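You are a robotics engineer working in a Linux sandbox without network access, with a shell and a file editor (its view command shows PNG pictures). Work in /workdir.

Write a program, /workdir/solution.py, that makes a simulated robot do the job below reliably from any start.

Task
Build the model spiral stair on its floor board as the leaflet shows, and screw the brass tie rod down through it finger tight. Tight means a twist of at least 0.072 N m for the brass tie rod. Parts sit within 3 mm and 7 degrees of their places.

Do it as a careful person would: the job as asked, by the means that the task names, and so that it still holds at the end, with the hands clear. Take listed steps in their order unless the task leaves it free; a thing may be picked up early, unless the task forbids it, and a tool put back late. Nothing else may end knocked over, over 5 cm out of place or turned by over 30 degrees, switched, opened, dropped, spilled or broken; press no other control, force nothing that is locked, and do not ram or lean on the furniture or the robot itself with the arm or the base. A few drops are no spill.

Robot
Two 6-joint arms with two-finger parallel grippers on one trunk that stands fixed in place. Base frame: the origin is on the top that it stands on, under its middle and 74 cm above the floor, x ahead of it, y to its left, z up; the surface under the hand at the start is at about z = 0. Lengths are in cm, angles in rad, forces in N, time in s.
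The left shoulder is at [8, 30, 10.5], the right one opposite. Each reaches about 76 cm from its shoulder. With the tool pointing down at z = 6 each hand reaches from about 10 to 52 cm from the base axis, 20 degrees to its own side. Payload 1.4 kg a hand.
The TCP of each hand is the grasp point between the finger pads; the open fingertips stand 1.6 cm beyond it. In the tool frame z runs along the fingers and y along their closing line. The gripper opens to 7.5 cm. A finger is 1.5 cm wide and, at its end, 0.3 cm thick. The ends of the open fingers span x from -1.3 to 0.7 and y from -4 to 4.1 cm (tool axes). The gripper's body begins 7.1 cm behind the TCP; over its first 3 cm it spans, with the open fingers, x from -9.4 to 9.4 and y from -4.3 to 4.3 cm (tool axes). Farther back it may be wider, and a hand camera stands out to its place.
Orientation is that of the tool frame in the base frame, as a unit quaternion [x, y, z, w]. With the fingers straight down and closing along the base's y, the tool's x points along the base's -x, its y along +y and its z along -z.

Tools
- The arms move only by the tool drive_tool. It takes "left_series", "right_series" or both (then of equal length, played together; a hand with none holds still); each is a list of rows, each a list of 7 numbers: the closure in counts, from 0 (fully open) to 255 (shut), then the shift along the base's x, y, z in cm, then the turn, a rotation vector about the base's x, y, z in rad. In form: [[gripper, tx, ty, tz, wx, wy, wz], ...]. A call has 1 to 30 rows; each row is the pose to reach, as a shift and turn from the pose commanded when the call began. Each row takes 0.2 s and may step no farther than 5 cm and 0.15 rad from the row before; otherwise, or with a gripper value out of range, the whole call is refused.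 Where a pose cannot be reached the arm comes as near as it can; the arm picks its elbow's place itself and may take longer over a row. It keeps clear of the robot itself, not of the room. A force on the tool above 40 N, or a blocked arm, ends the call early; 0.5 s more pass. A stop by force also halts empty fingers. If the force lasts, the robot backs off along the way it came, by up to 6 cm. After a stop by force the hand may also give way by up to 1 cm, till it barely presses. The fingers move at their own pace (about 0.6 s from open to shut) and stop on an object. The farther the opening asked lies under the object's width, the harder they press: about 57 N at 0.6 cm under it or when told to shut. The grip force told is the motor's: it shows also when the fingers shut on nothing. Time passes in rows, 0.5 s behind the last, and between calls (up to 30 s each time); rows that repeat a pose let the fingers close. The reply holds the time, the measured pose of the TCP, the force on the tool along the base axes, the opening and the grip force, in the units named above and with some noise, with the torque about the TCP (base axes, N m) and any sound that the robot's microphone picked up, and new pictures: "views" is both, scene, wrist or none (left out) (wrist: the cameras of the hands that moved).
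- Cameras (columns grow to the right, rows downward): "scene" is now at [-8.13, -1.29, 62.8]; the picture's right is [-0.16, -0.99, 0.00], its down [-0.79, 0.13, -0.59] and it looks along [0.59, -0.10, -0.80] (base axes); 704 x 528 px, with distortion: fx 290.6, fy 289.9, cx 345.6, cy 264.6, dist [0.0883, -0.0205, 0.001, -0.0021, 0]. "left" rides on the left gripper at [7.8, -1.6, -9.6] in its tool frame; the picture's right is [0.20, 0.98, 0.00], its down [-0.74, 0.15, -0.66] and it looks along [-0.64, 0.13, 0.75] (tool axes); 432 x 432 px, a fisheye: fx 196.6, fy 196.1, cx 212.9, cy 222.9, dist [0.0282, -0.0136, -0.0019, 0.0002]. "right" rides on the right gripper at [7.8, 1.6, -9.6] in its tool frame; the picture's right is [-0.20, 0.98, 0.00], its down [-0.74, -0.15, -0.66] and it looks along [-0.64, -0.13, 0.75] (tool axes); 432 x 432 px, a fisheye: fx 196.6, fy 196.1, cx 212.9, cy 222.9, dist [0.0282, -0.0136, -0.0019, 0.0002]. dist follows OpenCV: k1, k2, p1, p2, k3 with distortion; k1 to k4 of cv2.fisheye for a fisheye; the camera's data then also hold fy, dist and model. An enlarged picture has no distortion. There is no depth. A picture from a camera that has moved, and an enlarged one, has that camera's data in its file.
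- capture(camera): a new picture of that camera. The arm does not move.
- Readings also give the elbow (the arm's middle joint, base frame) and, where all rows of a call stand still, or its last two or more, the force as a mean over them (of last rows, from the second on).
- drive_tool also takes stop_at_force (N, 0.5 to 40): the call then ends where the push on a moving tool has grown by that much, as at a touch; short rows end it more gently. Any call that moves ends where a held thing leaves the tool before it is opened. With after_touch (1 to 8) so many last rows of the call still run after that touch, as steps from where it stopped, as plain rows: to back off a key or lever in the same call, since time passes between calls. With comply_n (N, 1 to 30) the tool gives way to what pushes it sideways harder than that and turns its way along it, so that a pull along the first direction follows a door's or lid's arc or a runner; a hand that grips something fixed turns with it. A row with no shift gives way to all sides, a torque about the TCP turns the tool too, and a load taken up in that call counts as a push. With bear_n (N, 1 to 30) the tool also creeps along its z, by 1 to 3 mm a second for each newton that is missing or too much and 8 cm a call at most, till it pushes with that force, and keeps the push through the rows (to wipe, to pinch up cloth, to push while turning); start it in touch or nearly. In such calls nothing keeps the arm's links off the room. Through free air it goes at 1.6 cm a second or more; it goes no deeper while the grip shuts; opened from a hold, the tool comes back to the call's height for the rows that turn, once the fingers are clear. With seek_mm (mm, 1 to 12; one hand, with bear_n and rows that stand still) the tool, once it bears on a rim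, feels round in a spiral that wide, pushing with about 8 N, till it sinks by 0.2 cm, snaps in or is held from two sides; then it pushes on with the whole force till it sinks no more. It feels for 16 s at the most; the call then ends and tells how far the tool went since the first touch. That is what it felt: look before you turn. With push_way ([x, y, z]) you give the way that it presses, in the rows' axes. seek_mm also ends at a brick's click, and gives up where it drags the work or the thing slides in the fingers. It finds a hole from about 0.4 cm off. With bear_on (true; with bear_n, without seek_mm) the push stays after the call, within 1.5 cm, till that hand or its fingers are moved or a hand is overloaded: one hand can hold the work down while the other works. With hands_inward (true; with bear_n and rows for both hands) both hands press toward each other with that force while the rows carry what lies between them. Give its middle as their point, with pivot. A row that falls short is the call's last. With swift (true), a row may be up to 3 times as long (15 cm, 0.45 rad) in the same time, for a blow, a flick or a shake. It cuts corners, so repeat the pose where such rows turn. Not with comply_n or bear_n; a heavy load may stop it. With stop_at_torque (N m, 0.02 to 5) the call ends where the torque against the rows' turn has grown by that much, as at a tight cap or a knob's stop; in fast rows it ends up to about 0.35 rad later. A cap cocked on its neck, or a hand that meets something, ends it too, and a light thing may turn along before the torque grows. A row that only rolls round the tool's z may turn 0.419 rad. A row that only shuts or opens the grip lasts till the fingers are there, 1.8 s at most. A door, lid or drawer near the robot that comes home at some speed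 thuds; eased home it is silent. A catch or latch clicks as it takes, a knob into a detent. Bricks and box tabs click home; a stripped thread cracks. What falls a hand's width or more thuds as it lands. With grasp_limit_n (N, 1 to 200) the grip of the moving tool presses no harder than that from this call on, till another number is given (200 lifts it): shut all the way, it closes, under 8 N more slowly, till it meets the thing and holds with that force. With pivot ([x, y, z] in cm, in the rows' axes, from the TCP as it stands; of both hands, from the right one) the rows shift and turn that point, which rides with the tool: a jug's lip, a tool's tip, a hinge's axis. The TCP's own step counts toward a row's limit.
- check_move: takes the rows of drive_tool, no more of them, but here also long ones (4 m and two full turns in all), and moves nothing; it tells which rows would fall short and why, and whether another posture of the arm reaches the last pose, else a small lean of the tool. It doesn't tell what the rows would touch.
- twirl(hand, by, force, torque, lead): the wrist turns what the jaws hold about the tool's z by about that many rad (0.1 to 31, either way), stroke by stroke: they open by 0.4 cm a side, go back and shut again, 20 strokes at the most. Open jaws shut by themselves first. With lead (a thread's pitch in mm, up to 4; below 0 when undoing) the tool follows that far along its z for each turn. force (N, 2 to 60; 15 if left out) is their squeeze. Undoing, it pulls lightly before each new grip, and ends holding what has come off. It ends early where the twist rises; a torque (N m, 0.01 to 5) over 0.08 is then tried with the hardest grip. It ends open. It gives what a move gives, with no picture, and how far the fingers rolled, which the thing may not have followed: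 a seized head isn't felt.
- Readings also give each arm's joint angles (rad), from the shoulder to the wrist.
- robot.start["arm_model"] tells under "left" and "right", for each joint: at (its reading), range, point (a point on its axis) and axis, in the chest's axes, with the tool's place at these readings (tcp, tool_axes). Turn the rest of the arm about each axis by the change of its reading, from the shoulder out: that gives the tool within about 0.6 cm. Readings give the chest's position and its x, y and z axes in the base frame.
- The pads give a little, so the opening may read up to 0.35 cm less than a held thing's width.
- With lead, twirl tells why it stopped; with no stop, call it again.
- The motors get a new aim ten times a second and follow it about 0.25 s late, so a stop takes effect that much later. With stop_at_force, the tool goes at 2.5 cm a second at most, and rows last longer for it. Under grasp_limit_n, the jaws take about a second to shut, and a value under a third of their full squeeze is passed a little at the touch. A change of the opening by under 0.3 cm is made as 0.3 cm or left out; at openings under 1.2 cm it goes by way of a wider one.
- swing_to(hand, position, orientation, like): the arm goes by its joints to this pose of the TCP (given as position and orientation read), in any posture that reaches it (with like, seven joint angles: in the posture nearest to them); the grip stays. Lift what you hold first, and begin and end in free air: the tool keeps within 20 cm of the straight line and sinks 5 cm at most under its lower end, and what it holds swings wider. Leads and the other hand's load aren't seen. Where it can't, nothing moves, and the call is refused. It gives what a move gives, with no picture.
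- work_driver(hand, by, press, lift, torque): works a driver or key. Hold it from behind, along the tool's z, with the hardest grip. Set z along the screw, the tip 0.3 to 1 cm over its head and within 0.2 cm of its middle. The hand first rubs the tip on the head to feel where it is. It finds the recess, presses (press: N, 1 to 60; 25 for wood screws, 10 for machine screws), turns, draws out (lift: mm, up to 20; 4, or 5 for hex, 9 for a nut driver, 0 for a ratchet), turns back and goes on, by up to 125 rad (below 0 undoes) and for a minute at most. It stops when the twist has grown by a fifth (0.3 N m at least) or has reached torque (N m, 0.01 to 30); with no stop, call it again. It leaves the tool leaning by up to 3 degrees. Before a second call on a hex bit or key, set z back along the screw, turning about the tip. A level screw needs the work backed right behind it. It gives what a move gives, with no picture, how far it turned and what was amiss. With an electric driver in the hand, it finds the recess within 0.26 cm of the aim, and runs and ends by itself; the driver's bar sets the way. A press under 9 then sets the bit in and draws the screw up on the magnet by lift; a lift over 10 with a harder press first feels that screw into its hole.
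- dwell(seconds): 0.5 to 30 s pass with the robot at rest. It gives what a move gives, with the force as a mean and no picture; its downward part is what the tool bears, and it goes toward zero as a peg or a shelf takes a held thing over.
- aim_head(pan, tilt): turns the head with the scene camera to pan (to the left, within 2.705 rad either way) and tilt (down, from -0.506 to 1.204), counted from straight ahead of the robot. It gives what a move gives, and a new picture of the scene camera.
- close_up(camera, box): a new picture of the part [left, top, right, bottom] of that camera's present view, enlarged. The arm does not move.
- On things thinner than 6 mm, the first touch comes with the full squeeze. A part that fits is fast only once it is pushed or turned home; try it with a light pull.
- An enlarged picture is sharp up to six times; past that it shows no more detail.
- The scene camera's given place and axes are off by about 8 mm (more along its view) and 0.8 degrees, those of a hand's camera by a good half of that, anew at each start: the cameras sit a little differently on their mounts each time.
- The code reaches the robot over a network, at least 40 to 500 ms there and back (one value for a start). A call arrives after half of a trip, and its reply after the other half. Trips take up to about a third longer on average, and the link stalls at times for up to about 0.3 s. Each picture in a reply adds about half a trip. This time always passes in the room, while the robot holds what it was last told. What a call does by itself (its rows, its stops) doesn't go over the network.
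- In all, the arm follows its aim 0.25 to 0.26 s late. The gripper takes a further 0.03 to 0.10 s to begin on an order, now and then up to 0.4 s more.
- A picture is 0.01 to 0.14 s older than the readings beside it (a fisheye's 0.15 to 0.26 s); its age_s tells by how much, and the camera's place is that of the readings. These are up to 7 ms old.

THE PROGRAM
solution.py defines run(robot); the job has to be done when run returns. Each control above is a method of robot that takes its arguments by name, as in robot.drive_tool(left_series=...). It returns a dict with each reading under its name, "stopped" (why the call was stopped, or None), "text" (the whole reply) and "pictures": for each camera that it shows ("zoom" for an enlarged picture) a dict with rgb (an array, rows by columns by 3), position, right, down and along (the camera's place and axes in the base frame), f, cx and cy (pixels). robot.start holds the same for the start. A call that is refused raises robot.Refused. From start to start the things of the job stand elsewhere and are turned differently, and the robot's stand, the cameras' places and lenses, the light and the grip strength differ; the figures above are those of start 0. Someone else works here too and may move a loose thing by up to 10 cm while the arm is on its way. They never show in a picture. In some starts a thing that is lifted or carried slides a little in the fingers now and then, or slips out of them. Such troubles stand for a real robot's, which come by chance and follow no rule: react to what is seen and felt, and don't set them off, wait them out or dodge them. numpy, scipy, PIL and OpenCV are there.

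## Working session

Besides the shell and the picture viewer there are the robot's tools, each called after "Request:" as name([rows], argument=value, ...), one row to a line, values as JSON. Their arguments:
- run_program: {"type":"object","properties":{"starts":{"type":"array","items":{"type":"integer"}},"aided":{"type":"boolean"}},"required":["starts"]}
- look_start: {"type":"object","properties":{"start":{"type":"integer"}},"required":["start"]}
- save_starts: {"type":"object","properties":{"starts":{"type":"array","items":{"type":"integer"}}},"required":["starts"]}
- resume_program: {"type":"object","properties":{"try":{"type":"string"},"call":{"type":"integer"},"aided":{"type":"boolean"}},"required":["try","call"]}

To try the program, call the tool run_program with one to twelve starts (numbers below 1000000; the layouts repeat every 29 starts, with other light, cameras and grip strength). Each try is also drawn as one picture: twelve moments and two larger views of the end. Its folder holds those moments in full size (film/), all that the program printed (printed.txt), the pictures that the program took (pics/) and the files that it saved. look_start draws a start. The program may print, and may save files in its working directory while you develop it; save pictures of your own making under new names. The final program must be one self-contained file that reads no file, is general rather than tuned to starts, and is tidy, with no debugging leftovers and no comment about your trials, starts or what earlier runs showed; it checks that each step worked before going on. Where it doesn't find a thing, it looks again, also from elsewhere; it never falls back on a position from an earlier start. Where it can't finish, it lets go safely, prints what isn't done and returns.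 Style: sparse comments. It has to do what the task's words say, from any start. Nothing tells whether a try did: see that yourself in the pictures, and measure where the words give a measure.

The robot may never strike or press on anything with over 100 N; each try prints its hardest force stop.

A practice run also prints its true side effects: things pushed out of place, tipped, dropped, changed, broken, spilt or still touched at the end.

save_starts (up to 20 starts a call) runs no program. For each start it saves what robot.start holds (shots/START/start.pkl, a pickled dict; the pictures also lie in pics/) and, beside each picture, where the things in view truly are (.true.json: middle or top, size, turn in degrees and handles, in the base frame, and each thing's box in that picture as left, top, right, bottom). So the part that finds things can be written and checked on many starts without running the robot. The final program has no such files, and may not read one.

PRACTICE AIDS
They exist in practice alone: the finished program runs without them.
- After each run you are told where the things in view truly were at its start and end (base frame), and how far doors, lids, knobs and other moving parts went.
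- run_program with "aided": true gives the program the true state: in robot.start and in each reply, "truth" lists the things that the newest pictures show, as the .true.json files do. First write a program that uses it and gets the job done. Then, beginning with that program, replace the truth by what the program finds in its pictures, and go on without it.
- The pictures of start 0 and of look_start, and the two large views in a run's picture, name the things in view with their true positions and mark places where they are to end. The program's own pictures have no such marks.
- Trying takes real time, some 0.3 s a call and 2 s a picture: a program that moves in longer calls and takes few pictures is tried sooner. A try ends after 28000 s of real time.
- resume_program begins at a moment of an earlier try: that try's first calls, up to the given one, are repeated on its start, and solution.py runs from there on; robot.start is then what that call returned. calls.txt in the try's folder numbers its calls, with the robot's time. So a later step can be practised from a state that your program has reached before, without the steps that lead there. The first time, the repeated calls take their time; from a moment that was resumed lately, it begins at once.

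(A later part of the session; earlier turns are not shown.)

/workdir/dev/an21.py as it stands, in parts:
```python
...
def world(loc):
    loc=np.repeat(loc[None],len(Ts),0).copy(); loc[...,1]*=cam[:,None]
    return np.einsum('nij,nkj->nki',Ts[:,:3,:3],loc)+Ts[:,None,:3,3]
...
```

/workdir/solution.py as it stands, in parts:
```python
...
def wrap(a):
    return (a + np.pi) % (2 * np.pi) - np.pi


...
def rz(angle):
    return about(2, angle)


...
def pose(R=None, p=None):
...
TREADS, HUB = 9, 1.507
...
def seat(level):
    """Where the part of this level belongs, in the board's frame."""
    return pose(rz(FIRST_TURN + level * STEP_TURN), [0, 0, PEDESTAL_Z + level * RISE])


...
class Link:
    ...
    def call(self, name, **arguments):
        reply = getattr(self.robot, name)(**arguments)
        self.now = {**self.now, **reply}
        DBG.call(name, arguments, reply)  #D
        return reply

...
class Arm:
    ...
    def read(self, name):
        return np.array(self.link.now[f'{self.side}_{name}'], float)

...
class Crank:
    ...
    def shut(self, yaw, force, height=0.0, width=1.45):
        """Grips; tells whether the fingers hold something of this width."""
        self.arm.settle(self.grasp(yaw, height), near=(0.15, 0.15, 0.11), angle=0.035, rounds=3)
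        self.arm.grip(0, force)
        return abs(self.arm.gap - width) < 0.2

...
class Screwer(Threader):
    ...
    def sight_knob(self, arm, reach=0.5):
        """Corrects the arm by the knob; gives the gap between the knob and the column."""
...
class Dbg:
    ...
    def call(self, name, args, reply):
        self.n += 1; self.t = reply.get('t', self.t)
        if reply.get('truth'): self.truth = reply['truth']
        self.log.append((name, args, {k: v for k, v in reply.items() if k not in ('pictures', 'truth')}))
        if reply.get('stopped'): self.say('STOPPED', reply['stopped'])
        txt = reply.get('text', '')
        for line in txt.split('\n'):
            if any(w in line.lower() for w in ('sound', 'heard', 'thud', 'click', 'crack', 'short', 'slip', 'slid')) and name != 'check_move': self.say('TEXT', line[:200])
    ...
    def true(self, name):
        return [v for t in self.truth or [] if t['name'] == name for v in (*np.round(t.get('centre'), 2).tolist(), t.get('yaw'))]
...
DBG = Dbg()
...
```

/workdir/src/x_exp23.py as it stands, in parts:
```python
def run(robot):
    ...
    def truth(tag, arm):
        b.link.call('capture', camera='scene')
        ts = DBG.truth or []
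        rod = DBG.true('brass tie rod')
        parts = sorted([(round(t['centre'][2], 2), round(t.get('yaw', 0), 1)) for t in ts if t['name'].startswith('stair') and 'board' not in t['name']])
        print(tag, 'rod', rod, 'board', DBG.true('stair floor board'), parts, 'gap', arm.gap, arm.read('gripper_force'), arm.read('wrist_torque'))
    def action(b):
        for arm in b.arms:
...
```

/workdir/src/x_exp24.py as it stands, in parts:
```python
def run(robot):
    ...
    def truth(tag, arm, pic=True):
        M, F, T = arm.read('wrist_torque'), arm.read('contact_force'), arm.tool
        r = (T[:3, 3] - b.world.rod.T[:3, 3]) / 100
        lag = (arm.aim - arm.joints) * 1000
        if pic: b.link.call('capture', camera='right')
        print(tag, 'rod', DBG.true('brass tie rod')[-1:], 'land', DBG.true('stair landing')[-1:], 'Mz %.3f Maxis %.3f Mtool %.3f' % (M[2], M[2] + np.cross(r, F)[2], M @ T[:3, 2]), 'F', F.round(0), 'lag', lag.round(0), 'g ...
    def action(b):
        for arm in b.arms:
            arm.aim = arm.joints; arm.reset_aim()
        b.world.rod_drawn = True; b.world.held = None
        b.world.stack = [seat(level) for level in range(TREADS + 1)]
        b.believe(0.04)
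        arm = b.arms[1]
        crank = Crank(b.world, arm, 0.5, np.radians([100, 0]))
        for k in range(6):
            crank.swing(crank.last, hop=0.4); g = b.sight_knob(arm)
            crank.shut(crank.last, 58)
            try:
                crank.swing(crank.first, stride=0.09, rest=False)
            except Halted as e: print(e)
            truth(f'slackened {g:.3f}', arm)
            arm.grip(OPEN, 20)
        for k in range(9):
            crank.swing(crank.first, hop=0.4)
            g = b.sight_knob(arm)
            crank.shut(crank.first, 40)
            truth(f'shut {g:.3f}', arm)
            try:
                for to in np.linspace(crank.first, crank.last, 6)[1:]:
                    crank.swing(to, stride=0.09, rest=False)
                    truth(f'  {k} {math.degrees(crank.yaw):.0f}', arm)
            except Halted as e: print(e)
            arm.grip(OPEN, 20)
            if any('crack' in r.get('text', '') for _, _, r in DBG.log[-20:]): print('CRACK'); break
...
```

Request:
resume_program(try="051_start154", call=999, aided=true)

```text
start 154: the program ran to its end; ended at 1573 s after 41 calls; force stops 0; side effects: none; picture: runs/054_start154/film.png
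truly, at the start (base frame, cm): stair floor board middle [31.1, -9.3, 3.2], turned -88.0 degrees; stair tread middle [26.2, 8.7, 3.3], turned 179.0 degrees; stair tread middle [20.1, -28.9, 3.3], turned 88.0 degrees; stair tread middle [15.8, -16.3, 3.3], turned -61.0 degrees; stair tread middle [46.0, -16.9, 3.3], turned -15.0 degrees; stair tread middle [15.2, 16.3, 3.3], turned 65.0 degrees; stair tread middle [31.6, -33.6, 3.3], turned -36.0 degrees; stair tread middle [45.0, 5.5, 3.3], turned 5.0 degrees; stair tread middle [33.3, -24.8, 3.3], turned -20.0 degrees; stair tread middle [41.9, 15.7, 3.3], turned -74.0 degrees; stair landing middle [48.6, -28.1, 3.4], turned -112.0 degrees; brass tie rod middle [25.4, 19.1, 9.6], turned 90.0 degrees; fire log pack middle [35.0, 35.0, 0.9], turned -82.0 degrees; brick panel pack middle [24.5, 35.0, 0.8], turned -10.0 degrees; brown card box right lid wing middle [32.5, 45.9, 0.2], turned to 0.0 degrees (shut 90.0, open 0.0); brown card box right back ear middle [23.8, 44.8, 0.2], turned to 0.0 degrees (shut 90.0, open 0.0)
truly, at the end (base frame, cm): stair floor board middle [30.9, -9.3, 3.2], turned -88.0 degrees; stair tread middle [28.6, -8.1, 6.5], turned 153.0 degrees; stair tread middle [28.3, -9.6, 8.0], turned -174.0 degrees; stair tread middle [28.9, -10.9, 9.5], turned -142.0 degrees; stair tread middle [32.7, -11.2, 14.0], turned -47.0 degrees; stair tread middle [32.7, -7.5, 18.5], turned 45.0 degrees; stair tread middle [31.5, -11.8, 12.5], turned -77.0 degrees; stair tread middle [33.4, -10.1, 15.5], turned -17.0 degrees; stair tread middle [33.4, -8.7, 17.0], turned 13.0 degrees; stair tread middle [30.1, -11.8, 11.0], turned -109.0 degrees; stair landing middle [29.6, -6.4, 20.0], turned 78.0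 degrees; brass tie rod middle [30.9, -9.3, 11.4], turned -48.0 degrees; brown card box back wall middle [23.8, 55.0, 0.2], turned to -0.0 degrees (shut 90.0, open 0.0); brown card box middle [14.8, 55.0, 0.2], turned -90.0 degrees; brown card box right back ear middle [23.8, 44.8, 0.2], turned to 0.0 degrees (shut 90.0, open 0.0); brown card box lid middle [32.3, 55.0, 0.2], turned to -0.0 degrees (shut 90.0, open 0.0)
truly, parts that move: brown card box right lid wing turns from 90 (shut) to 0 (open) degrees: 0 at the start, 0 to 0 on the way, 0 at the end; brown card box right back ear turns from 90 (shut) to 0 (open) degrees: 0 at the start, 0 to 0 on the way, 0 at the end; brown card box back wall turns from 90 (shut) to 0 (open) degrees: -0 at the start, -0 to -0 on the way, -0 at the end; brown card box lid turns from 90 (shut) to 0 (open) degrees: -0 at the start, -0 to -0 on the way, -0 at the end
slackened 0.030 rod [22.0] land [54.0] Mz -0.090 Maxis -0.097 Mtool 0.172 F [-3.  0. -1.] lag [ -6.  14. -17.  31.   3. -23.] gap 1.4 56.1
slackened 0.050 rod [112.0] land [55.0] Mz -0.100 Maxis -0.105 Mtool 0.173 F [-4.  0. -1.] lag [-10.  15. -24.  38.   1. -26.] gap 1.43 56.3
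slackened 0.045 rod [-149.0] land [59.0] Mz -0.080 Maxis -0.101 Mtool 0.133 F [-5. -1.  0.] lag [ -7.  19. -23.  34.  -2. -23.] gap 1.43 56.0
slackened 0.056 rod [-48.0] land [78.0] Mz -0.060 Maxis -0.074 Mtool 0.088 F [-4. -1. -0.] lag [ -8.  12. -17.  28.   5. -18.] gap 1.4 55.7
ERR Halted('the floor board is not to be seen')
real 229 cpu 27 stack 10 tight False twist 0.0 0 []
```

```bash
cd /workdir; for f in $(grep -lE "STROKE.*11\.[34]" runs/*/log.txt); do echo $f; grep -E "STROKE" $f | tail -9 | sed -E 's/grip.*stopped//' | cut -c1-200; done 2>/dev/null | tail -150
```

```text
runs/029_start40/log.txt
[728 1097s] STROKE 90 gap 0.125  False M [-0.02  0.07  0.03] [32.5, -8.0, 11.4, -76.0] [60.0] [32.5, -8.0, 3.2, -90.0]
[734 1115s] STROKE 90 gap 0.107  False M [-0.07  0.04  0.  ] [32.5, -8.0, 11.4, -166.0] [60.0] [32.5, -8.0, 3.2, -90.0]
[740 1130s] STROKE 90 gap 0.091  False M [-0.1  -0.01  0.03] [32.5, -8.0, 11.4, 104.0] [60.0] [32.5, -8.0, 3.2, -90.0]
[746 1146s] STROKE 90 gap 0.079  False M [-0.09  0.    0.01] [32.4, -8.1, 11.4, 14.0] [60.0] [32.4, -8.1, 3.2, -90.0]
[752 1161s] STROKE 90 gap 0.061  False M [-0.09  0.06  0.06] [32.4, -8.1, 11.4, -76.0] [60.0] [32.4, -8.1, 3.2, -90.0]
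[758 1177s] STROKE 90 gap 0.045  False M [-0.11  0.02  0.  ] [32.4, -8.1, 11.3, -166.0] [60.0] [32.4, -8.1, 3.2, -89.0]
[764 1193s] STROKE 90 gap 0.028  False M [-0.04  0.1   0.  ] [32.4, -8.1, 11.3, 104.0] [58.0] [32.4, -8.1, 3.2, -89.0]
[771 1206s] STROKE 46 gap 0.02  True M [0.04 0.01 0.02] [32.4, -8.1, 11.3, 59.0] [57.0] [32.4, -8.1, 3.2, -89.0]
[778 1215s] STROKE 8 gap 0.015  True M [-0.04  0.08  0.02] [32.4, -8.1, 11.3, 52.0] [58.0] [32.4, -8.1, 3.2, -89.0]
runs/029_start61/log.txt
[635 907s] STROKE 100 gap 0.138  False M [-0.06  0.02 -0.01] [35.0, -8.5, 11.4, -6.0] [60.0] [35.0, -8.5, 3.2, -89.0]
[642 924s] STROKE 100 gap 0.121  False M [-0.2   0.02  0.01] [35.0, -8.5, 11.4, -106.0] [60.0] [35.0, -8.5, 3.2, -89.0]
[648 940s] STROKE 100 gap 0.104  False M [ 0.02 -0.05  0.06] [35.0, -8.5, 11.4, 155.0] [60.0] [35.0, -8.5, 3.2, -89.0]
[655 957s] STROKE 100 gap 0.087  False M [-0.14  0.04  0.04] [35.0, -8.5, 11.4, 62.0] [60.0] [35.0, -8.5, 3.2, -89.0]
[662 974s] STROKE 100 gap 0.068  False M [-0.02  0.06 -0.02] [35.0, -8.5, 11.4, -35.0] [60.0] [35.0, -8.5, 3.2, -89.0]
[669 991s] STROKE 100 gap 0.052  False M [-0.02  0.06  0.01] [35.0, -8.5, 11.3, -136.0] [60.0] [35.0, -8.5, 3.2, -89.0]
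[675 1008s] STROKE 100 gap 0.033  False M [-0.15  0.07 -0.01] [35.0, -8.5, 11.3, 126.0] [58.0] [35.0, -8.5, 3.2, -89.0]
[683 1024s] STROKE 61 gap 0.016  True M [0.05 0.01 0.02] [35.0, -8.5, 11.3, 74.0] [57.0] [35.0, -8.5, 3.2, -89.0]
[691 1034s] STROKE 4 gap -0.0  True M [-0.04  0.11  0.01] [35.0, -8.5, 11.3, 68.0] [57.0] [35.0, -8.5, 3.2, -89.0]
runs/029_start62/log.txt
[687 965s] STROKE 100 gap 0.138  False M [-0.03  0.03  0.  ] [32.2, 12.3, 11.4, -101.0] [59.0] [32.2, 12.3, 3.2, -92.0]
[694 982s] STROKE 100 gap 0.121  False M [-0.06 -0.02 -0.03] [32.2, 12.3, 11.4, 161.0] [59.0] [32.2, 12.3, 3.2, -91.0]
[700 997s] STROKE 100 gap 0.101  False M [-0.01  0.02 -0.02] [32.2, 12.3, 11.4, 62.0] [59.0] [32.2, 12.3, 3.2, -91.0]
[706 1013s] STROKE 100 gap 0.081  False M [ 0.03 -0.05  0.02] [32.2, 12.3, 11.4, -36.0] [59.0] [32.2, 12.3, 3.2, -91.0]
[713 1028s] STROKE 100 gap 0.065  False M [0.   0.02 0.02] [32.2, 12.3, 11.4, -132.0] [59.0] [32.2, 12.3, 3.2, -91.0]
[719 1043s] STROKE 100 gap 0.045  False M [ 0.    0.01 -0.03] [32.2, 12.3, 11.3, 131.0] [59.0] [32.2, 12.3, 3.2, -91.0]
[727 1063s] STROKE 99 gap 0.028  False M [-0.03 -0.09  0.06] [32.2, 12.3, 11.3, 32.0] [56.0] [32.2, 12.3, 3.2, -91.0]
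[734 1074s] STROKE 23 gap 0.018  True M [0.07 0.04 0.03] [32.2, 12.3, 11.3, 12.0] [56.0] [32.2, 12.3, 3.2, -91.0]
[741 1081s] STROKE 4 gap 0.025  True M [0.11 0.04 0.03] [32.2, 12.3, 11.3, 7.0] [56.0] [32.2, 12.3, 3.2, -91.0]
runs/029_start68/log.txt
[755 1091s] STROKE 89 gap 0.07  False M [0.02 0.22 0.07] [21.4, 12.2, 11.4, -163.0] [-27.0] [21.4, 12.2, 3.2, -176.0]
[761 1105s] STROKE 89 gap 0.054  False M [0.01 0.14 0.07] [21.4, 12.2, 11.3, 107.0] [-26.0] [21.4, 12.2, 3.2, -176.0]
[767 1119s] STROKE 89 gap 0.042  False M [0.09 0.19 0.06] [21.4, 12.2, 11.3, 17.0] [-28.0] [21.4, 12.2, 3.2, -176.0]
[775 1135s] STROKE 59 gap 0.025  True M [0.01 0.   0.02] [21.4, 12.2, 11.3, -41.0] [-28.0] [21.4, 12.2, 3.2, -176.0]
[784 1146s] STROKE 2 gap 0.018  True M [0.07 0.05 0.09] [21.4, 12.2, 11.3, -44.0] [-28.0] [21.4, 12.2, 3.2, -176.0]
[820 1192s] STROKE 2 gap 0.027  True M [0.1  0.03 0.06] [21.4, 12.2, 11.3, -46.0] [-28.0] [21.4, 12.2, 3.2, -176.0]
[829 1202s] STROKE 3 gap 0.028  True M [0.14 0.04 0.06] [21.4, 12.2, 11.3, -46.0] [-28.0] [21.4, 12.2, 3.2, -176.0]
[863 1246s] STROKE 5 gap 0.033  True M [0.13 0.   0.04] [21.4, 12.2, 11.3, -48.0] [-28.0] [21.4, 12.2, 3.2, -176.0]
[871 1254s] STROKE 6 gap 0.03  True M [0.12 0.01 0.05] [21.4, 12.2, 11.3, -48.0] [-28.0] [21.4, 12.2, 3.2, -176.0]
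runs/029_start8/log.txt
[598 894s] STROKE 100 gap 0.125  False M [0.01 0.04 0.08] [30.8, -8.4, 11.4, -14.0] [62.0] [30.8, -8.4, 3.2, -87.0]
[604 909s] STROKE 100 gap 0.113  False M [ 0.02 -0.01  0.  ] [30.8, -8.4, 11.4, -109.0] [62.0] [30.8, -8.4, 3.2, -87.0]
[610 925s] STROKE 100 gap 0.099  False M [0.02 0.02 0.02] [30.8, -8.4, 11.4, 152.0] [62.0] [30.8, -8.4, 3.2, -87.0]
[616 940s] STROKE 100 gap 0.088  False M [ 0.1  -0.07  0.03] [30.8, -8.4, 11.4, 50.0] [62.0] [30.8, -8.4, 3.2, -87.0]
[623 958s] STROKE 100 gap 0.065  False M [-0.02  0.01  0.06] [30.8, -8.4, 11.4, -47.0] [62.0] [30.8, -8.4, 3.2, -87.0]
[629 974s] STROKE 100 gap 0.052  False M [ 0.03 -0.04  0.03] [30.8, -8.4, 11.3, -145.0] [63.0] [30.8, -8.4, 3.2, -87.0]
[636 992s] STROKE 100 gap 0.032  False M [ 0.02 -0.06  0.03] [30.8, -8.4, 11.3, 113.0] [59.0] [30.8, -8.4, 3.2, -87.0]
[646 1012s] STROKE 76 gap 0.017  True M [0.15 0.03 0.03] [30.8, -8.4, 11.3, 39.0] [58.0] [30.8, -8.4, 3.2, -87.0]
[653 1023s] STROKE 14 gap 0.015  True M [0.01 0.13 0.02] [30.8, -8.4, 11.3, 39.0] [58.0] [30.8, -8.4, 3.2, -87.0]
runs/029_start9/log.txt
[671 1110s] STROKE 100 gap 0.206  False M [0.   0.   0.01] [31.1, -9.3, 11.4, -14.0] [62.0] [31.1, -9.3, 3.2, -88.0]
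[678 1129s] STROKE 100 gap 0.163  False M [0.02 0.07 0.01] [31.1, -9.3, 11.4, -108.0] [62.0] [31.1, -9.3, 3.2, -87.0]
[684 1146s] STROKE 100 gap 0.134  False M [0.05 0.02 0.05] [31.1, -9.3, 11.4, 154.0] [62.0] [31.1, -9.3, 3.2, -87.0]
[692 1165s] STROKE 100 gap 0.103  False M [0.08 0.   0.04] [31.0, -9.3, 11.4, 51.0] [62.0] [31.0, -9.3, 3.2, -87.0]
[698 1183s] STROKE 100 gap 0.086  False M [ 0.2  -0.04  0.01] [31.0, -9.3, 11.4, -46.0] [62.0] [31.0, -9.3, 3.2, -87.0]
[704 1199s] STROKE 100 gap 0.056  False M [-0.06  0.07  0.02] [31.1, -9.3, 11.3, -138.0] [63.0] [31.1, -9.3, 3.2, -87.0]
[710 1217s] STROKE 100 gap 0.039  False M [-0.09  0.01  0.  ] [31.1, -9.3, 11.3, 131.0] [61.0] [31.1, -9.3, 3.2, -87.0]
[717 1232s] STROKE 54 gap 0.027  True M [0.08 0.04 0.  ] [31.1, -9.3, 11.3, 91.0] [61.0] [31.1, -9.3, 3.2, -87.0]
[724 1243s] STROKE 4 gap 0.025  True M [-0.06  0.19  0.05] [31.1, -9.3, 11.3, 86.0] [61.0] [31.1, -9.3, 3.2, -87.0]
runs/034_start15/log.txt
[757 1192s] STROKE 89 gap 0.142  False M [0.   0.07 0.07] [29.7, 13.8, 11.4, -124.0] [53.0] [29.7, 13.8, 3.2, -97.0]
[763 1208s] STROKE 90 gap 0.124  False M [-0.02  0.02  0.07] [29.6, 13.8, 11.4, 146.0] [53.0] [29.7, 13.8, 3.2, -97.0]
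[769 1224s] STROKE 89 gap 0.108  False M [-0.02  0.04  0.08] [29.7, 13.8, 11.4, 56.0] [53.0] [29.6, 13.8, 3.2, -97.0]
[775 1239s] STROKE 90 gap 0.091  False M [0.05 0.06 0.02] [29.6, 13.8, 11.4, -34.0] [53.0] [29.6, 13.8, 3.2, -97.0]
[781 1254s] STROKE 90 gap 0.075  False M [0.   0.05 0.03] [29.7, 13.8, 11.4, -124.0] [53.0] [29.6, 13.8, 3.2, -97.0]
[787 1268s] STROKE 90 gap 0.054  False M [-0.02  0.06  0.04] [29.7, 13.8, 11.3, 147.0] [53.0] [29.7, 13.8, 3.2, -97.0]
[793 1284s] STROKE 90 gap 0.037  False M [-0.01  0.04  0.  ] [29.7, 13.8, 11.3, 57.0] [50.0] [29.7, 13.8, 3.2, -97.0]
[800 1297s] STROKE 41 gap 0.022  True M [ 0.05 -0.01  0.04] [29.7, 13.8, 11.3, 16.0] [50.0] [29.7, 13.8, 3.2, -97.0]
[807 1305s] STROKE 10 gap 0.02  True M [0.1  0.04 0.01] [29.7, 13.8, 11.3, 13.0] [50.0] [29.7, 13.8, 3.2, -97.0]
runs/034_start18/log.txt
[649 1022s] STROKE 100 gap 0.108  False M [ 0.07 -0.09  0.04] [29.8, 16.9, 11.4, -74.0] [66.0] [29.8, 16.9, 3.2, -83.0]
[655 1039s] STROKE 100 gap 0.089  False M [ 0.04 -0.06  0.03] [29.8, 16.9, 11.4, -174.0] [66.0] [29.8, 16.9, 3.2, -83.0]
[662 1057s] STROKE 100 gap 0.07  False M [ 0.08 -0.07  0.1 ] [29.8, 16.9, 11.4, 86.0] [65.0] [29.8, 16.9, 3.2, -83.0]
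[668 1072s] STROKE 100 gap 0.051  False M [0.07 0.   0.03] [29.8, 16.9, 11.4, -10.0] [65.0] [29.8, 16.9, 3.2, -83.0]
[674 1089s] STROKE 99 gap 0.041  False M [0.02 0.1  0.07] [29.8, 16.9, 11.4, -109.0] [65.0] [29.8, 16.9, 3.2, -83.0]
[680 1106s] STROKE 100 gap 0.025  False M [ 0.04 -0.05  0.03] [29.8, 16.9, 11.3, 150.0] [65.0] [29.8, 16.9, 3.2, -83.0]
[686 1124s] STROKE 100 gap 0.005  False M [0.05 0.02 0.02] [29.8, 16.9, 11.3, 54.0] [61.0] [29.8, 16.9, 3.2, -83.0]
[694 1139s] STROKE 51 gap -0.019  True M [ 0.   -0.01 -0.03] [29.8, 16.9, 11.3, 12.0] [61.0] [29.8, 16.9, 3.2, -83.0]
[701 1148s] STROKE 5 gap -0.015  True M [0.13 0.05 0.05] [29.8, 16.9, 11.3, 7.0] [61.0] [29.8, 16.9, 3.2, -83.0]
runs/036_start12/log.txt
[793 1382s] STROKE 100 gap 0.135  False M [ 0.   -0.07  0.01] [38.9, 24.4, 11.4, -85.0] [141.0] [38.9, 24.4, 3.2, -9.0]
[799 1400s] STROKE 100 gap 0.114  False M [0.   0.06 0.05] [38.9, 24.4, 11.4, 174.0] [141.0] [38.9, 24.4, 3.2, -9.0]
[805 1419s] STROKE 100 gap 0.094  False M [ 0.04  0.05 -0.02] [38.9, 24.4, 11.4, 73.0] [141.0] [38.9, 24.4, 3.2, -9.0]
[811 1437s] STROKE 100 gap 0.07  False M [0.   0.03 0.01] [38.9, 24.4, 11.4, -25.0] [141.0] [38.9, 24.4, 3.2, -9.0]
[817 1455s] STROKE 100 gap 0.051  False M [-0.02  0.09  0.03] [38.9, 24.4, 11.4, -126.0] [141.0] [38.9, 24.4, 3.2, -9.0]
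[823 1474s] STROKE 100 gap 0.033  False M [0.03 0.06 0.04] [38.9, 24.4, 11.3, 134.0] [141.0] [38.9, 24.4, 3.2, -9.0]
[829 1493s] STROKE 100 gap 0.015  False M [0.02 0.03 0.06] [38.9, 24.4, 11.3, 40.0] [138.0] [38.9, 24.4, 3.2, -9.0]
[836 1509s] STROKE 45 gap -0.011  True M [0.08 0.02 0.05] [38.9, 24.4, 11.3, 9.0] [137.0] [38.9, 24.4, 3.2, -9.0]
[846 1526s] STROKE 14 gap -0.102  True M [ 0.06  0.03 -0.03] [38.9, 24.4, 11.3, 7.0] [137.0] [38.9, 24.4, 3.2, -9.0]
runs/036_start36/log.txt
[697 1194s] STROKE 90 gap 0.134  False M [0.04 0.03 0.  ] [30.6, -11.7, 11.4, -74.0] [59.0] [30.6, -11.7, 3.2, -90.0]
[703 1210s] STROKE 90 gap 0.114  False M [-0.07  0.08  0.03] [30.6, -11.7, 11.4, -164.0] [59.0] [30.6, -11.7, 3.2, -90.0]
[712 1231s] STROKE 90 gap 0.094  False M [-0.05  0.03  0.03] [30.6, -11.7, 11.4, 106.0] [59.0] [30.6, -11.7, 3.2, -90.0]
[718 1247s] STROKE 90 gap 0.082  False M [-0.09  0.06  0.03] [30.6, -11.7, 11.4, 16.0] [59.0] [30.6, -11.7, 3.2, -90.0]
[724 1264s] STROKE 90 gap 0.072  False M [0.01 0.06 0.02] [30.7, -11.7, 11.4, -74.0] [60.0] [30.7, -11.7, 3.2, -90.0]
[730 1280s] STROKE 90 gap 0.058  False M [-0.08  0.01  0.02] [30.7, -11.7, 11.3, -164.0] [60.0] [30.7, -11.7, 3.2, -90.0]
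[736 1296s] STROKE 90 gap 0.051  False M [-0.11  0.08  0.05] [30.7, -11.7, 11.3, 107.0] [58.0] [30.7, -11.7, 3.2, -90.0]
[743 1311s] STROKE 59 gap 0.041  True M [0.08 0.02 0.01] [30.7, -11.7, 11.3, 48.0] [58.0] [30.7, -11.7, 3.2, -90.0]
[750 1321s] STROKE 3 gap 0.035  True M [-0.02  0.21  0.01] [30.7, -11.7, 11.3, 43.0] [58.0] [30.7, -11.7, 3.2, -90.0]
runs/036_start41/log.txt
[578 839s] STROKE 100 gap 0.163  False M [-0.01  0.02 -0.01] [38.8, 24.4, 11.4, -88.0] [141.0] [38.8, 24.4, 3.2, -9.0]
[585 854s] STROKE 100 gap 0.142  False M [0.02 0.02 0.05] [38.8, 24.4, 11.4, 170.0] [141.0] [38.8, 24.4, 3.2, -9.0]
[591 868s] STROKE 100 gap 0.124  False M [0.05 0.04 0.05] [38.8, 24.4, 11.4, 73.0] [140.0] [38.8, 24.4, 3.2, -9.0]
[598 886s] STROKE 100 gap 0.105  False M [0.06 0.07 0.02] [38.8, 24.4, 11.4, -27.0] [140.0] [38.8, 24.4, 3.2, -9.0]
[607 905s] STROKE 100 gap 0.086  False M [ 0.08 -0.06  0.01] [38.8, 24.4, 11.4, -129.0] [140.0] [38.8, 24.4, 3.2, -9.0]
[613 921s] STROKE 100 gap 0.067  False M [ 0.03  0.03 -0.01] [38.8, 24.4, 11.3, 133.0] [140.0] [38.8, 24.4, 3.2, -9.0]
[619 937s] STROKE 100 gap 0.049  False M [ 0.04 -0.14  0.03] [38.8, 24.4, 11.3, 38.0] [139.0] [38.8, 24.4, 3.2, -9.0]
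[626 947s] STROKE 15 gap 0.037  True M [-0.01  0.03 -0.01] [38.8, 24.4, 11.3, 24.0] [139.0] [38.8, 24.4, 3.2, -9.0]
[633 954s] STROKE 7 gap 0.044  True M [0.1  0.14 0.03] [38.8, 24.4, 11.3, 16.0] [139.0] [38.8, 24.4, 3.2, -9.0]
runs/036_start43/log.txt
[596 936s] STROKE 99 gap 0.156  False M [-0.01 -0.09  0.02] [32.5, -5.9, 11.4, -36.0] [58.0] [32.5, -5.9, 3.2, -93.0]
[602 952s] STROKE 99 gap 0.128  False M [0.05 0.   0.05] [32.5, -5.9, 11.4, -135.0] [58.0] [32.5, -5.9, 3.2, -93.0]
[608 968s] STROKE 100 gap 0.108  False M [ 0.03 -0.02  0.06] [32.5, -5.9, 11.4, 126.0] [58.0] [32.5, -5.9, 3.2, -93.0]
[614 985s] STROKE 99 gap 0.091  False M [-0.14  0.02  0.07] [32.5, -5.9, 11.4, 25.0] [58.0] [32.5, -5.9, 3.2, -93.0]
[620 1000s] STROKE 99 gap 0.075  False M [0.01 0.01 0.07] [32.5, -5.9, 11.4, -74.0] [58.0] [32.5, -5.9, 3.2, -93.0]
[626 1018s] STROKE 100 gap 0.057  False M [-0.01  0.01  0.03] [32.5, -5.9, 11.3, -173.0] [58.0] [32.5, -5.9, 3.2, -93.0]
[632 1034s] STROKE 100 gap 0.041  False M [-0.09  0.02  0.05] [32.5, -5.9, 11.3, 86.0] [56.0] [32.5, -5.9, 3.2, -93.0]
[639 1045s] STROKE 14 gap 0.072  True M [0.01 0.04 0.01] [32.5, -5.9, 11.3, 72.0] [56.0] [32.5, -5.9, 3.2, -93.0]
[646 1053s] STROKE 3 gap 0.065  True M [-0.08  0.09  0.02] [32.5, -5.9, 11.3, 73.0] [56.0] [32.5, -5.9, 3.2, -93.0]
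runs/036_start45/log.txt
[672 1050s] STROKE 80 gap 0.15  False M [-0.06  0.06 -0.05] [31.4, 33.4, 11.4, -145.0] [65.0] [31.4, 33.4, 3.2, -86.0]
[679 1066s] STROKE 80 gap 0.134  False M [-0.04  0.09  0.  ] [31.4, 33.4, 11.4, 136.0] [65.0] [31.4, 33.4, 3.2, -86.0]
[687 1085s] STROKE 80 gap 0.118  False M [-0.02  0.05 -0.02] [31.4, 33.4, 11.4, 54.0] [65.0] [31.4, 33.4, 3.2, -86.0]
[695 1102s] STROKE 79 gap 0.101  False M [-0.02  0.02  0.04] [31.4, 33.4, 11.4, -24.0] [65.0] [31.4, 33.4, 3.2, -86.0]
[702 1119s] STROKE 80 gap 0.088  False M [-0.01  0.07  0.04] [31.4, 33.4, 11.4, -104.0] [65.0] [31.4, 33.4, 3.2, -86.0]
[710 1136s] STROKE 79 gap 0.07  False M [-0.04  0.02  0.06] [31.4, 33.4, 11.3, 175.0] [65.0] [31.4, 33.4, 3.2, -86.0]
[717 1154s] STROKE 80 gap 0.057  False M [0.04 0.02 0.02] [31.4, 33.4, 11.3, 98.0] [63.0] [31.4, 33.4, 3.2, -86.0]
[725 1168s] STROKE 37 gap 0.049  True M [0.   0.04 0.01] [31.4, 33.4, 11.3, 62.0] [63.0] [31.4, 33.4, 3.2, -86.0]
[734 1181s] STROKE 7 gap 0.055  True M [-0.03 -0.01  0.05] [31.4, 33.4, 11.3, 58.0] [63.0] [31.4, 33.4, 3.2, -86.0]
runs/036_start46/log.txt
[661 1015s] STROKE 89 gap 0.13  False M [-0.08  0.04  0.06] [32.3, -7.9, 11.4, -75.0] [60.0] [32.3, -7.9, 3.2, -89.0]
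[667 1031s] STROKE 90 gap 0.109  False M [-0.05 -0.04  0.02] [32.3, -7.9, 11.4, -165.0] [60.0] [32.3, -7.9, 3.2, -89.0]
[673 1048s] STROKE 90 gap 0.103  False M [-0.12  0.06  0.01] [32.3, -7.9, 11.4, 105.0] [60.0] [32.3, -7.9, 3.2, -89.0]
[679 1064s] STROKE 90 gap 0.091  False M [-0.08  0.06  0.04] [32.3, -7.9, 11.4, 15.0] [60.0] [32.3, -7.9, 3.2, -89.0]
[685 1081s] STROKE 90 gap 0.069  False M [-0.03  0.1   0.04] [32.3, -7.9, 11.4, -75.0] [60.0] [32.3, -7.9, 3.2, -89.0]
[691 1097s] STROKE 90 gap 0.053  False M [ 0.01 -0.05  0.02] [32.3, -7.9, 11.3, -165.0] [60.0] [32.3, -7.9, 3.2, -89.0]
[697 1113s] STROKE 89 gap 0.038  False M [-0.08  0.02  0.1 ] [32.3, -7.9, 11.3, 106.0] [59.0] [32.3, -7.9, 3.2, -89.0]
[704 1124s] STROKE 10 gap 0.028  True M [-0.01  0.05 -0.02] [32.3, -7.9, 11.3, 95.0] [59.0] [32.3, -7.9, 3.2, -89.0]
[712 1134s] STROKE 14 gap 0.028  True M [-0.04  0.03 -0.01] [32.3, -7.9, 11.3, 91.0] [59.0] [32.3, -7.9, 3.2, -89.0]
runs/040_start27/log.txt
[267 915s] STROKE 100 gap 0.137  False M [ 0.04 -0.03  0.06] [32.4, -8.4, 11.5, 48.0] [68.0] [32.4, -8.4, 3.2, -82.0]
[276 935s] STROKE 100 gap 0.127  False M [ 0.09 -0.02  0.  ] [32.4, -8.4, 11.4, -53.0] [68.0] [32.4, -8.4, 3.2, -82.0]
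[284 953s] STROKE 100 gap 0.11  False M [0.04 0.02 0.03] [32.4, -8.4, 11.4, -151.0] [68.0] [32.4, -8.4, 3.2, -82.0]
[291 968s] STROKE 99 gap 0.095  False M [ 0.02 -0.02  0.04] [32.4, -8.4, 11.4, 109.0] [68.0] [32.4, -8.4, 3.2, -82.0]
[298 984s] STROKE 99 gap 0.077  False M [-0.02 -0.02  0.04] [32.4, -8.4, 11.4, 8.0] [68.0] [32.4, -8.4, 3.2, -82.0]
[306 1001s] STROKE 99 gap 0.057  False M [ 0.01 -0.01  0.05] [32.4, -8.4, 11.4, -89.0] [68.0] [32.4, -8.4, 3.2, -82.0]
[315 1022s] STROKE 99 gap 0.041  False M [-0.09  0.    0.07] [32.4, -8.4, 11.3, 172.0] [68.0] [32.4, -8.4, 3.2, -82.0]
[323 1039s] STROKE 96 gap 0.026  True M [ 0.13 -0.05  0.02] [32.4, -8.4, 11.3, 75.0] [67.0] [32.4, -8.4, 3.2, -82.0]
[333 1053s] STROKE 3 gap 0.015  True M [-0.07  0.17  0.04] [32.4, -8.4, 11.3, 73.0] [67.0] [32.4, -8.4, 3.2, -82.0]
```

```bash
cd /workdir; grep -E "TEXT" runs/051_start154/log.txt | tail; python3 - <<'EOF'
s=open('/workdir/src/x_exp24.py').read()
s=s.replace("for k in range(6):","for k in range(4):")
s=s.replace("""            g = b.sight_knob(arm)
            crank.shut(crank.first, 40)""","""            b.link.call('capture', camera='scene')
            tw = wrap(math.radians(DBG.true('stair landing')[-1] - 62.6))
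            b.world.stack = [seat(level) @ pose(rz(tw * (level + 1) / 10)) for level in range(TREADS + 1)]
            try: g = b.sight_knob(arm)
            except Halted as e: print(e); g = -1
            crank.shut(crank.first, 40)""")
s=s.replace("DBG.true('brass tie rod')[-1:]","DBG.true('brass tie rod')[-2:]")
open('/workdir/src/x_exp24.py','w').write(s)
EOF
./build.sh x_exp24.py; python3 dev/undef.py solution.py | grep -v "unused local"; grep -n "def stair_model" -B2 -A14 src/f_1world.py; grep -n "def twist" -B2 -A8 src/f_1world.py
```

```text
unused globals ['os', 'run', 'standing_grasps']
unused methods []
117-        return [Thing(kind_at(k), self.board.T @ T) for k, T in enumerate(poses)]
118-
119:    def stair_model(self):
120-        return BOARD.solids + [s for k, T in enumerate(self.stack) for s in placed(kind_at(k).solids, T)]
121-
122-    def stair(self, view):
123-        """The board with its stack as one thing to search this view for."""
124-        kind = copy.copy(BOARD)
125-        kind.solids = self.stair_model()
126-        if self.stack:
127-            kind.pattern = seen_pattern(kind.solids, apply(inv(self.board.T), view.eye))
128-        return kind
129-
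130-    def fixed(self, levels=None):
131-        return [t for t in (self.board, self.rod, self.stand) if t] + (self.stacked(levels) if self.board else [])
132-
133-    def things(self, skip=None):
308-
309-    @property
310:    def twist(self):
311-        """How far the landing is turned from its place by the play of the hubs."""
312-        return heading(inv(seat(TREADS)) @ self.stack[TREADS])
313-
314-    def find_leaflet(self):
315-        maps = evidence(self.whole, self.arm_bodies() + [self.board.body])
316-        score, T = search(LEAFLET.pattern, self.whole, maps, self.board.T[:2, 3] + [9, -36], (66, self.board.T[1, 3] + 36), cell=0.5, turns=180, most=1)[0]
317-        DBG.say('leaflet', score, show(T))  #D
318-        if score > 0.5 and abs(heading(T)) < 0.6:
```

Request:
resume_program(try="051_start154", call=999, aided=true)

```text
start 154: the program ran to its end; ended at 1708 s after 177 calls; force stops 0; side effects: none; picture: runs/055_start154/film.png
truly, at the start (base frame, cm): stair floor board middle [31.1, -9.3, 3.2], turned -88.0 degrees; stair tread middle [26.2, 8.7, 3.3], turned 179.0 degrees; stair tread middle [20.1, -28.9, 3.3], turned 88.0 degrees; stair tread middle [15.8, -16.3, 3.3], turned -61.0 degrees; stair tread middle [46.0, -16.9, 3.3], turned -15.0 degrees; stair tread middle [15.2, 16.3, 3.3], turned 65.0 degrees; stair tread middle [31.6, -33.6, 3.3], turned -36.0 degrees; stair tread middle [45.0, 5.5, 3.3], turned 5.0 degrees; stair tread middle [33.3, -24.8, 3.3], turned -20.0 degrees; stair tread middle [41.9, 15.7, 3.3], turned -74.0 degrees; stair landing middle [48.6, -28.1, 3.4], turned -112.0 degrees; brass tie rod middle [25.4, 19.1, 9.6], turned 90.0 degrees; fire log pack middle [35.0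, 35.0, 0.9], turned -82.0 degrees; brick panel pack middle [24.5, 35.0, 0.8], turned -10.0 degrees; brown card box right lid wing middle [32.5, 45.9, 0.2], turned to 0.0 degrees (shut 90.0, open 0.0); brown card box right back ear middle [23.8, 44.8, 0.2], turned to 0.0 degrees (shut 90.0, open 0.0)
truly, at the end (base frame, cm): stair floor board middle [30.9, -9.4, 3.2], turned -88.0 degrees; stair tread middle [28.5, -8.2, 6.4], turned 152.0 degrees; stair tread middle [28.2, -9.5, 7.9], turned -179.0 degrees; stair tread middle [28.6, -10.7, 9.4], turned -149.0 degrees; stair tread middle [32.0, -11.7, 13.9], turned -63.0 degrees; stair tread middle [33.2, -8.4, 18.4], turned 24.0 degrees; stair tread middle [30.8, -12.0, 12.4], turned -92.0 degrees; stair tread middle [33.0, -10.9, 15.4], turned -34.0 degrees; stair tread middle [33.5, -9.7, 16.9], turned -5.0 degrees; stair tread middle [29.5, -11.7, 10.9], turned -121.0 degrees; stair landing middle [30.9, -6.2, 20.0], turned 53.0 degrees; brass tie rod middle [30.9, -9.4, 11.3], turned 176.0 degrees; brown card box back wall middle [23.8, 55.0, 0.2], turned to -0.0 degrees (shut 90.0, open 0.0); brown card box middle [14.8, 55.0, 0.2], turned -90.0 degrees; brown card box right back ear middle [23.8, 44.8, 0.2], turned to 0.0 degrees (shut 90.0, open 0.0); brown card box lid middle [32.3, 55.0, 0.2], turned to -0.0 degrees (shut 90.0, open 0.0)
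truly, parts that move: brown card box right lid wing turns from 90 (shut) to 0 (open) degrees: 0 at the start, 0 to 0 on the way, 0 at the end; brown card box right back ear turns from 90 (shut) to 0 (open) degrees: 0 at the start, 0 to 0 on the way, 0 at the end; brown card box back wall turns from 90 (shut) to 0 (open) degrees: -0 at the start, -0 to -0 on the way, -0 at the end; brown card box lid turns from 90 (shut) to 0 (open) degrees: -0 at the start, -0 to -0 on the way, -0 at the end
5 36.0
  4 80 rod [11.3, -87.0] land [52.0] Mz 0.140 Maxis 0.158 Mtool -0.127 F [4. 0. 4.] lag [  8. -16.  16.   1.  15.  25.] gap 1.45 32.6
  4 61 rod [11.3, -104.0] land [52.0] Mz 0.210 Maxis 0.218 Mtool -0.172 F [4. 2. 3.] lag [  4. -12.  11.   1.  20.  27.] gap 1.43 32.6
  4 40 rod [11.3, -122.0] land [52.0] Mz 0.150 Maxis 0.146 Mtool -0.151 F [3. 2. 4.] lag [  5. -12.  14.  -7.  18.  22.] gap 1.45 33.2
  4 20 rod [11.3, -142.0] land [52.0] Mz 0.140 Maxis 0.155 Mtool -0.090 F [-2. -4. -5.] lag [ 10.  17. -23.  21.  16.  29.] gap 1.45 32.5
  4 0 rod [11.3, -163.0] land [52.0] Mz 0.230 Maxis 0.260 Mtool -0.119 F [-1. -4. -5.] lag [  3.  14. -23.  19.  10.  20.] gap 1.45 32.8
shut 0.046 rod [11.3, -163.0] land [52.0] Mz -0.020 Maxis -0.022 Mtool 0.082 F [ 0. -1.  0.] lag [-1. -0.  0.  2.  1. -0.] gap 1.45 35.8
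  5 81 rod [11.3, -178.0] land [52.0] Mz 0.110 Maxis 0.128 Mtool -0.084 F [5. 2. 4.] lag [  5. -15.  14.   9.  15.  27.] gap 1.43 31.1
  5 60 rod [11.3, 176.0] land [52.0] Mz 0.070 Maxis 0.069 Mtool -0.009 F [4. 2. 4.] lag [  3. -16.  11.  14.  22.  14.] gap 1.38 32.4
stopped in row 6 (right hand): the held thing left the tool; the commanded pose is now the measured one
shut 0.038 rod [11.3, 176.0] land [53.0] Mz 0.040 Maxis 0.039 Mtool 0.052 F [-0.  0.  0.] lag [ 0.  0. -1.  7.  8.  1.] gap 1.43 38.7
  6 81 rod [11.3, 176.0] land [53.0] Mz 0.140 Maxis 0.154 Mtool -0.111 F [5. 3. 4.] lag [  5. -22.  17.  11.  23.  29.] gap 1.36 29.6
stopped in row 5 (right hand): the held thing left the tool; the commanded pose is now the measured one
shut 0.056 rod [11.3, 176.0] land [53.0] Mz 0.000 Maxis -0.009 Mtool -0.011 F [-1. -0. -0.] lag [ 1. -0. -0.  1. -0. -0.] gap 1.43 39.1
  7 81 rod [11.3, 176.0] land [53.0] Mz 0.090 Maxis 0.110 Mtool -0.085 F [5. 2. 4.] lag [  8. -14.  12.  10.  19.  24.] gap 1.45 33.8
  7 60 rod [11.3, 176.0] land [53.0] Mz 0.080 Maxis 0.078 Mtool -0.014 F [5. 3. 3.] lag [  4. -17.  15.  11.  24.  14.] gap 1.36 30.0
stopped in row 5 (right hand): the held thing left the tool; the commanded pose is now the measured one
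shut 0.057 rod [11.3, 176.0] land [53.0] Mz -0.050 Maxis -0.047 Mtool 0.110 F [0. 2. 0.] lag [ 0. -1.  1.  7. 10.  0.] gap 1.43 39.1
  8 81 rod [11.3, 176.0] land [53.0] Mz 0.150 Maxis 0.159 Mtool -0.095 F [5. 2. 3.] lag [  3. -23.  20.   7.  22.  23.] gap 1.33 33.1
stopped in row 4 (right hand): the held thing left the tool; the commanded pose is now the measured one
real 742 cpu 19 stack 10 tight False twist -9.6 0 []
```

```bash
cd /workdir; cut -c1-200 runs/055_start154/printed.txt | head -50
```

```text
slackened 0.022 rod [11.3, 21.0] land [54.0] Mz -0.100 Maxis -0.108 Mtool 0.149 F [-3.  0. -1.] lag [-10.  14. -19.  30.  -4. -25.] gap 1.4 56.1
slackened 0.051 rod [11.3, 119.0] land [54.0] Mz -0.120 Maxis -0.136 Mtool 0.141 F [-4. -0. -1.] lag [ -3.  15. -16.  26.   3. -21.] gap 1.43 56.3
slackened 0.029 rod [11.3, -138.0] land [64.0] Mz -0.110 Maxis -0.121 Mtool 0.161 F [-3. -0.  0.] lag [ -6.  18. -24.  35.   3. -17.] gap 1.43 56.4
slackened 0.049 rod [11.4, -44.0] land [88.0] Mz -0.070 Maxis -0.084 Mtool 0.135 F [-4. -1. -1.] lag [-12.  22. -26.  38.  -7. -30.] gap 1.4 55.9
shut 0.062 rod [11.4, -43.0] land [78.0] Mz 0.000 Maxis 0.004 Mtool 0.061 F [ 1. -0.  0.] lag [-0. -0. -0. -0.  4. -1.] gap 1.45 35.0
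  0 80 rod [11.4, -58.0] land [66.0] Mz 0.100 Maxis 0.117 Mtool -0.096 F [4. 2. 3.] lag [  6. -24.  21.  -6.  16.  25.] gap 1.45 33.1
  0 60 rod [11.4, -78.0] land [62.0] Mz 0.080 Maxis 0.082 Mtool -0.074 F [4. 3. 4.] lag [  4. -22.  16.   3.  20.  18.] gap 1.45 33.4
  0 40 rod [11.4, -98.0] land [61.0] Mz 0.060 Maxis 0.056 Mtool -0.072 F [3. 3. 2.] lag [  5. -19.  16.   0.  20.  20.] gap 1.45 33.5
  0 20 rod [11.4, -118.0] land [60.0] Mz 0.040 Maxis 0.046 Mtool -0.088 F [-2. -3. -3.] lag [  6.  19. -33.  36.   6.  23.] gap 1.45 33.4
  0 -0 rod [11.3, -138.0] land [57.0] Mz 0.080 Maxis 0.094 Mtool -0.094 F [-1. -3. -4.] lag [  3.  14. -29.  29.   3.  18.] gap 1.45 33.5
shut 0.139 rod [11.3, -138.0] land [66.0] Mz 0.040 Maxis 0.047 Mtool -0.082 F [1. 1. 2.] lag [ 1. -0.  0.  1.  9.  0.] gap 1.45 35.1
  1 80 rod [11.3, -157.0] land [56.0] Mz 0.070 Maxis 0.088 Mtool -0.080 F [5. 2. 3.] lag [  7. -19.  18.   4.  18.  23.] gap 1.45 33.6
  1 61 rod [11.3, -177.0] land [52.0] Mz 0.080 Maxis 0.082 Mtool -0.111 F [4. 3. 4.] lag [  6. -18.  14.   4.  25.  25.] gap 1.45 33.3
  1 40 rod [11.3, 162.0] land [52.0] Mz 0.100 Maxis 0.091 Mtool -0.113 F [4. 4. 3.] lag [  4. -12.   9.   5.  16.  19.] gap 1.45 33.2
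  1 20 rod [11.3, 143.0] land [52.0] Mz 0.120 Maxis 0.123 Mtool -0.143 F [-2. -2. -5.] lag [  9.  13. -23.  26.  10.  24.] gap 1.45 33.8
  1 0 rod [11.3, 123.0] land [52.0] Mz 0.120 Maxis 0.133 Mtool -0.124 F [-2. -3. -5.] lag [  7.  17. -30.  32.  11.  25.] gap 1.45 33.0
shut 0.048 rod [11.3, 121.0] land [52.0] Mz -0.010 Maxis -0.003 Mtool 0.026 F [1. 1. 1.] lag [ 1.  0. -1.  8.  4.  1.] gap 1.43 38.2
  2 81 rod [11.3, 101.0] land [52.0] Mz 0.110 Maxis 0.127 Mtool -0.094 F [5. 2. 2.] lag [  6. -21.  19.   1.  18.  26.] gap 1.43 34.0
  2 61 rod [11.3, 80.0] land [52.0] Mz 0.100 Maxis 0.101 Mtool -0.133 F [3. 2. 3.] lag [  3. -13.   9.  10.  21.  23.] gap 1.43 33.5
  2 40 rod [11.3, 60.0] land [52.0] Mz 0.130 Maxis 0.131 Mtool -0.090 F [4. 2. 3.] lag [  6. -17.  17.  -4.  20.  21.] gap 1.43 33.9
  2 20 rod [11.3, 39.0] land [52.0] Mz 0.120 Maxis 0.126 Mtool -0.105 F [-2. -3. -4.] lag [  4.  19. -28.  31.  -0.  19.] gap 1.43 33.6
  2 0 rod [11.3, 19.0] land [52.0] Mz 0.120 Maxis 0.141 Mtool -0.046 F [-2. -4. -5.] lag [  8.  17. -28.  30.  12.  23.] gap 1.43 33.8
shut 0.055 rod [11.3, 19.0] land [52.0] Mz 0.000 Maxis 0.004 Mtool 0.020 F [ 1. -0.  1.] lag [ 1. -0.  0.  6. -2. -0.] gap 1.43 36.6
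  3 80 rod [11.3, 2.0] land [52.0] Mz 0.140 Maxis 0.159 Mtool -0.104 F [5. 2. 4.] lag [  7. -16.  15.   6.  16.  25.] gap 1.43 36.2
  3 61 rod [11.3, -17.0] land [52.0] Mz 0.130 Maxis 0.132 Mtool -0.156 F [4. 3. 4.] lag [  5. -22.  22.  -6.  23.  26.] gap 1.43 35.8
  3 40 rod [11.3, -37.0] land [52.0] Mz 0.080 Maxis 0.081 Mtool -0.119 F [3. 1. 4.] lag [  3. -10.  11.   1.  15.  23.] gap 1.43 36.1
  3 20 rod [11.3, -57.0] land [52.0] Mz 0.110 Maxis 0.125 Mtool -0.067 F [-2. -4. -4.] lag [  6.  19. -27.  28.   7.  24.] gap 1.43 35.8
  3 0 rod [11.3, -77.0] land [52.0] Mz 0.120 Maxis 0.133 Mtool -0.129 F [-1. -2. -5.] lag [  4.   9. -17.  16.   7.  19.] gap 1.43 36.3
shut 0.041 rod [11.3, -77.0] land [53.0] Mz -0.010 Maxis 0.001 Mtool 0.017 F [1. 1. 0.] lag [ 2.  1. -1.  4. -2.  0.] gap 1.45 36.0
  4 80 rod [11.3, -87.0] land [52.0] Mz 0.140 Maxis 0.158 Mtool -0.127 F [4. 0. 4.] lag [  8. -16.  16.   1.  15.  25.] gap 1.45 32.6
  4 61 rod [11.3, -104.0] land [52.0] Mz 0.210 Maxis 0.218 Mtool -0.172 F [4. 2. 3.] lag [  4. -12.  11.   1.  20.  27.] gap 1.43 32.6
  4 40 rod [11.3, -122.0] land [52.0] Mz 0.150 Maxis 0.146 Mtool -0.151 F [3. 2. 4.] lag [  5. -12.  14.  -7.  18.  22.] gap 1.45 33.2
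  4 20 rod [11.3, -142.0] land [52.0] Mz 0.140 Maxis 0.155 Mtool -0.090 F [-2. -4. -5.] lag [ 10.  17. -23.  21.  16.  29.] gap 1.45 32.5
  4 0 rod [11.3, -163.0] land [52.0] Mz 0.230 Maxis 0.260 Mtool -0.119 F [-1. -4. -5.] lag [  3.  14. -23.  19.  10.  20.] gap 1.45 32.8
shut 0.046 rod [11.3, -163.0] land [52.0] Mz -0.020 Maxis -0.022 Mtool 0.082 F [ 0. -1.  0.] lag [-1. -0.  0.  2.  1. -0.] gap 1.45 35.8
  5 81 rod [11.3, -178.0] land [52.0] Mz 0.110 Maxis 0.128 Mtool -0.084 F [5. 2. 4.] lag [  5. -15.  14.   9.  15.  27.] gap 1.43 31.1
  5 60 rod [11.3, 176.0] land [52.0] Mz 0.070 Maxis 0.069 Mtool -0.009 F [4. 2. 4.] lag [  3. -16.  11.  14.  22.  14.] gap 1.38 32.4
stopped in row 6 (right hand): the held thing left the tool; the commanded pose is now the measured one
shut 0.038 rod [11.3, 176.0] land [53.0] Mz 0.040 Maxis 0.039 Mtool 0.052 F [-0.  0.  0.] lag [ 0.  0. -1.  7.  8.  1.] gap 1.43 38.7
  6 81 rod [11.3, 176.0] land [53.0] Mz 0.140 Maxis 0.154 Mtool -0.111 F [5. 3. 4.] lag [  5. -22.  17.  11.  23.  29.] gap 1.36 29.6
stopped in row 5 (right hand): the held thing left the tool; the commanded pose is now the measured one
shut 0.056 rod [11.3, 176.0] land [53.0] Mz 0.000 Maxis -0.009 Mtool -0.011 F [-1. -0. -0.] lag [ 1. -0. -0.  1. -0. -0.] gap 1.43 39.1
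  7 81 rod [11.3, 176.0] land [53.0] Mz 0.090 Maxis 0.110 Mtool -0.085 F [5. 2. 4.] lag [  8. -14.  12.  10.  19.  24.] gap 1.45 33.8
  7 60 rod [11.3, 176.0] land [53.0] Mz 0.080 Maxis 0.078 Mtool -0.014 F [5. 3. 3.] lag [  4. -17.  15.  11.  24.  14.] gap 1.36 30.0
stopped in row 5 (right hand): the held thing left the tool; the commanded pose is now the measured one
shut 0.057 rod [11.3, 176.0] land [53.0] Mz -0.050 Maxis -0.047 Mtool 0.110 F [0. 2. 0.] lag [ 0. -1.  1.  7. 10.  0.] gap 1.43 39.1
  8 81 rod [11.3, 176.0] land [53.0] Mz 0.150 Maxis 0.159 Mtool -0.095 F [5. 2. 3.] lag [  3. -23.  20.   7.  22.  23.] gap 1.33 33.1
stopped in row 4 (right hand): the held thing left the tool; the commanded pose is now the measured one
real 742 cpu 19 stack 10 tight False twist -9.6 0 []
```

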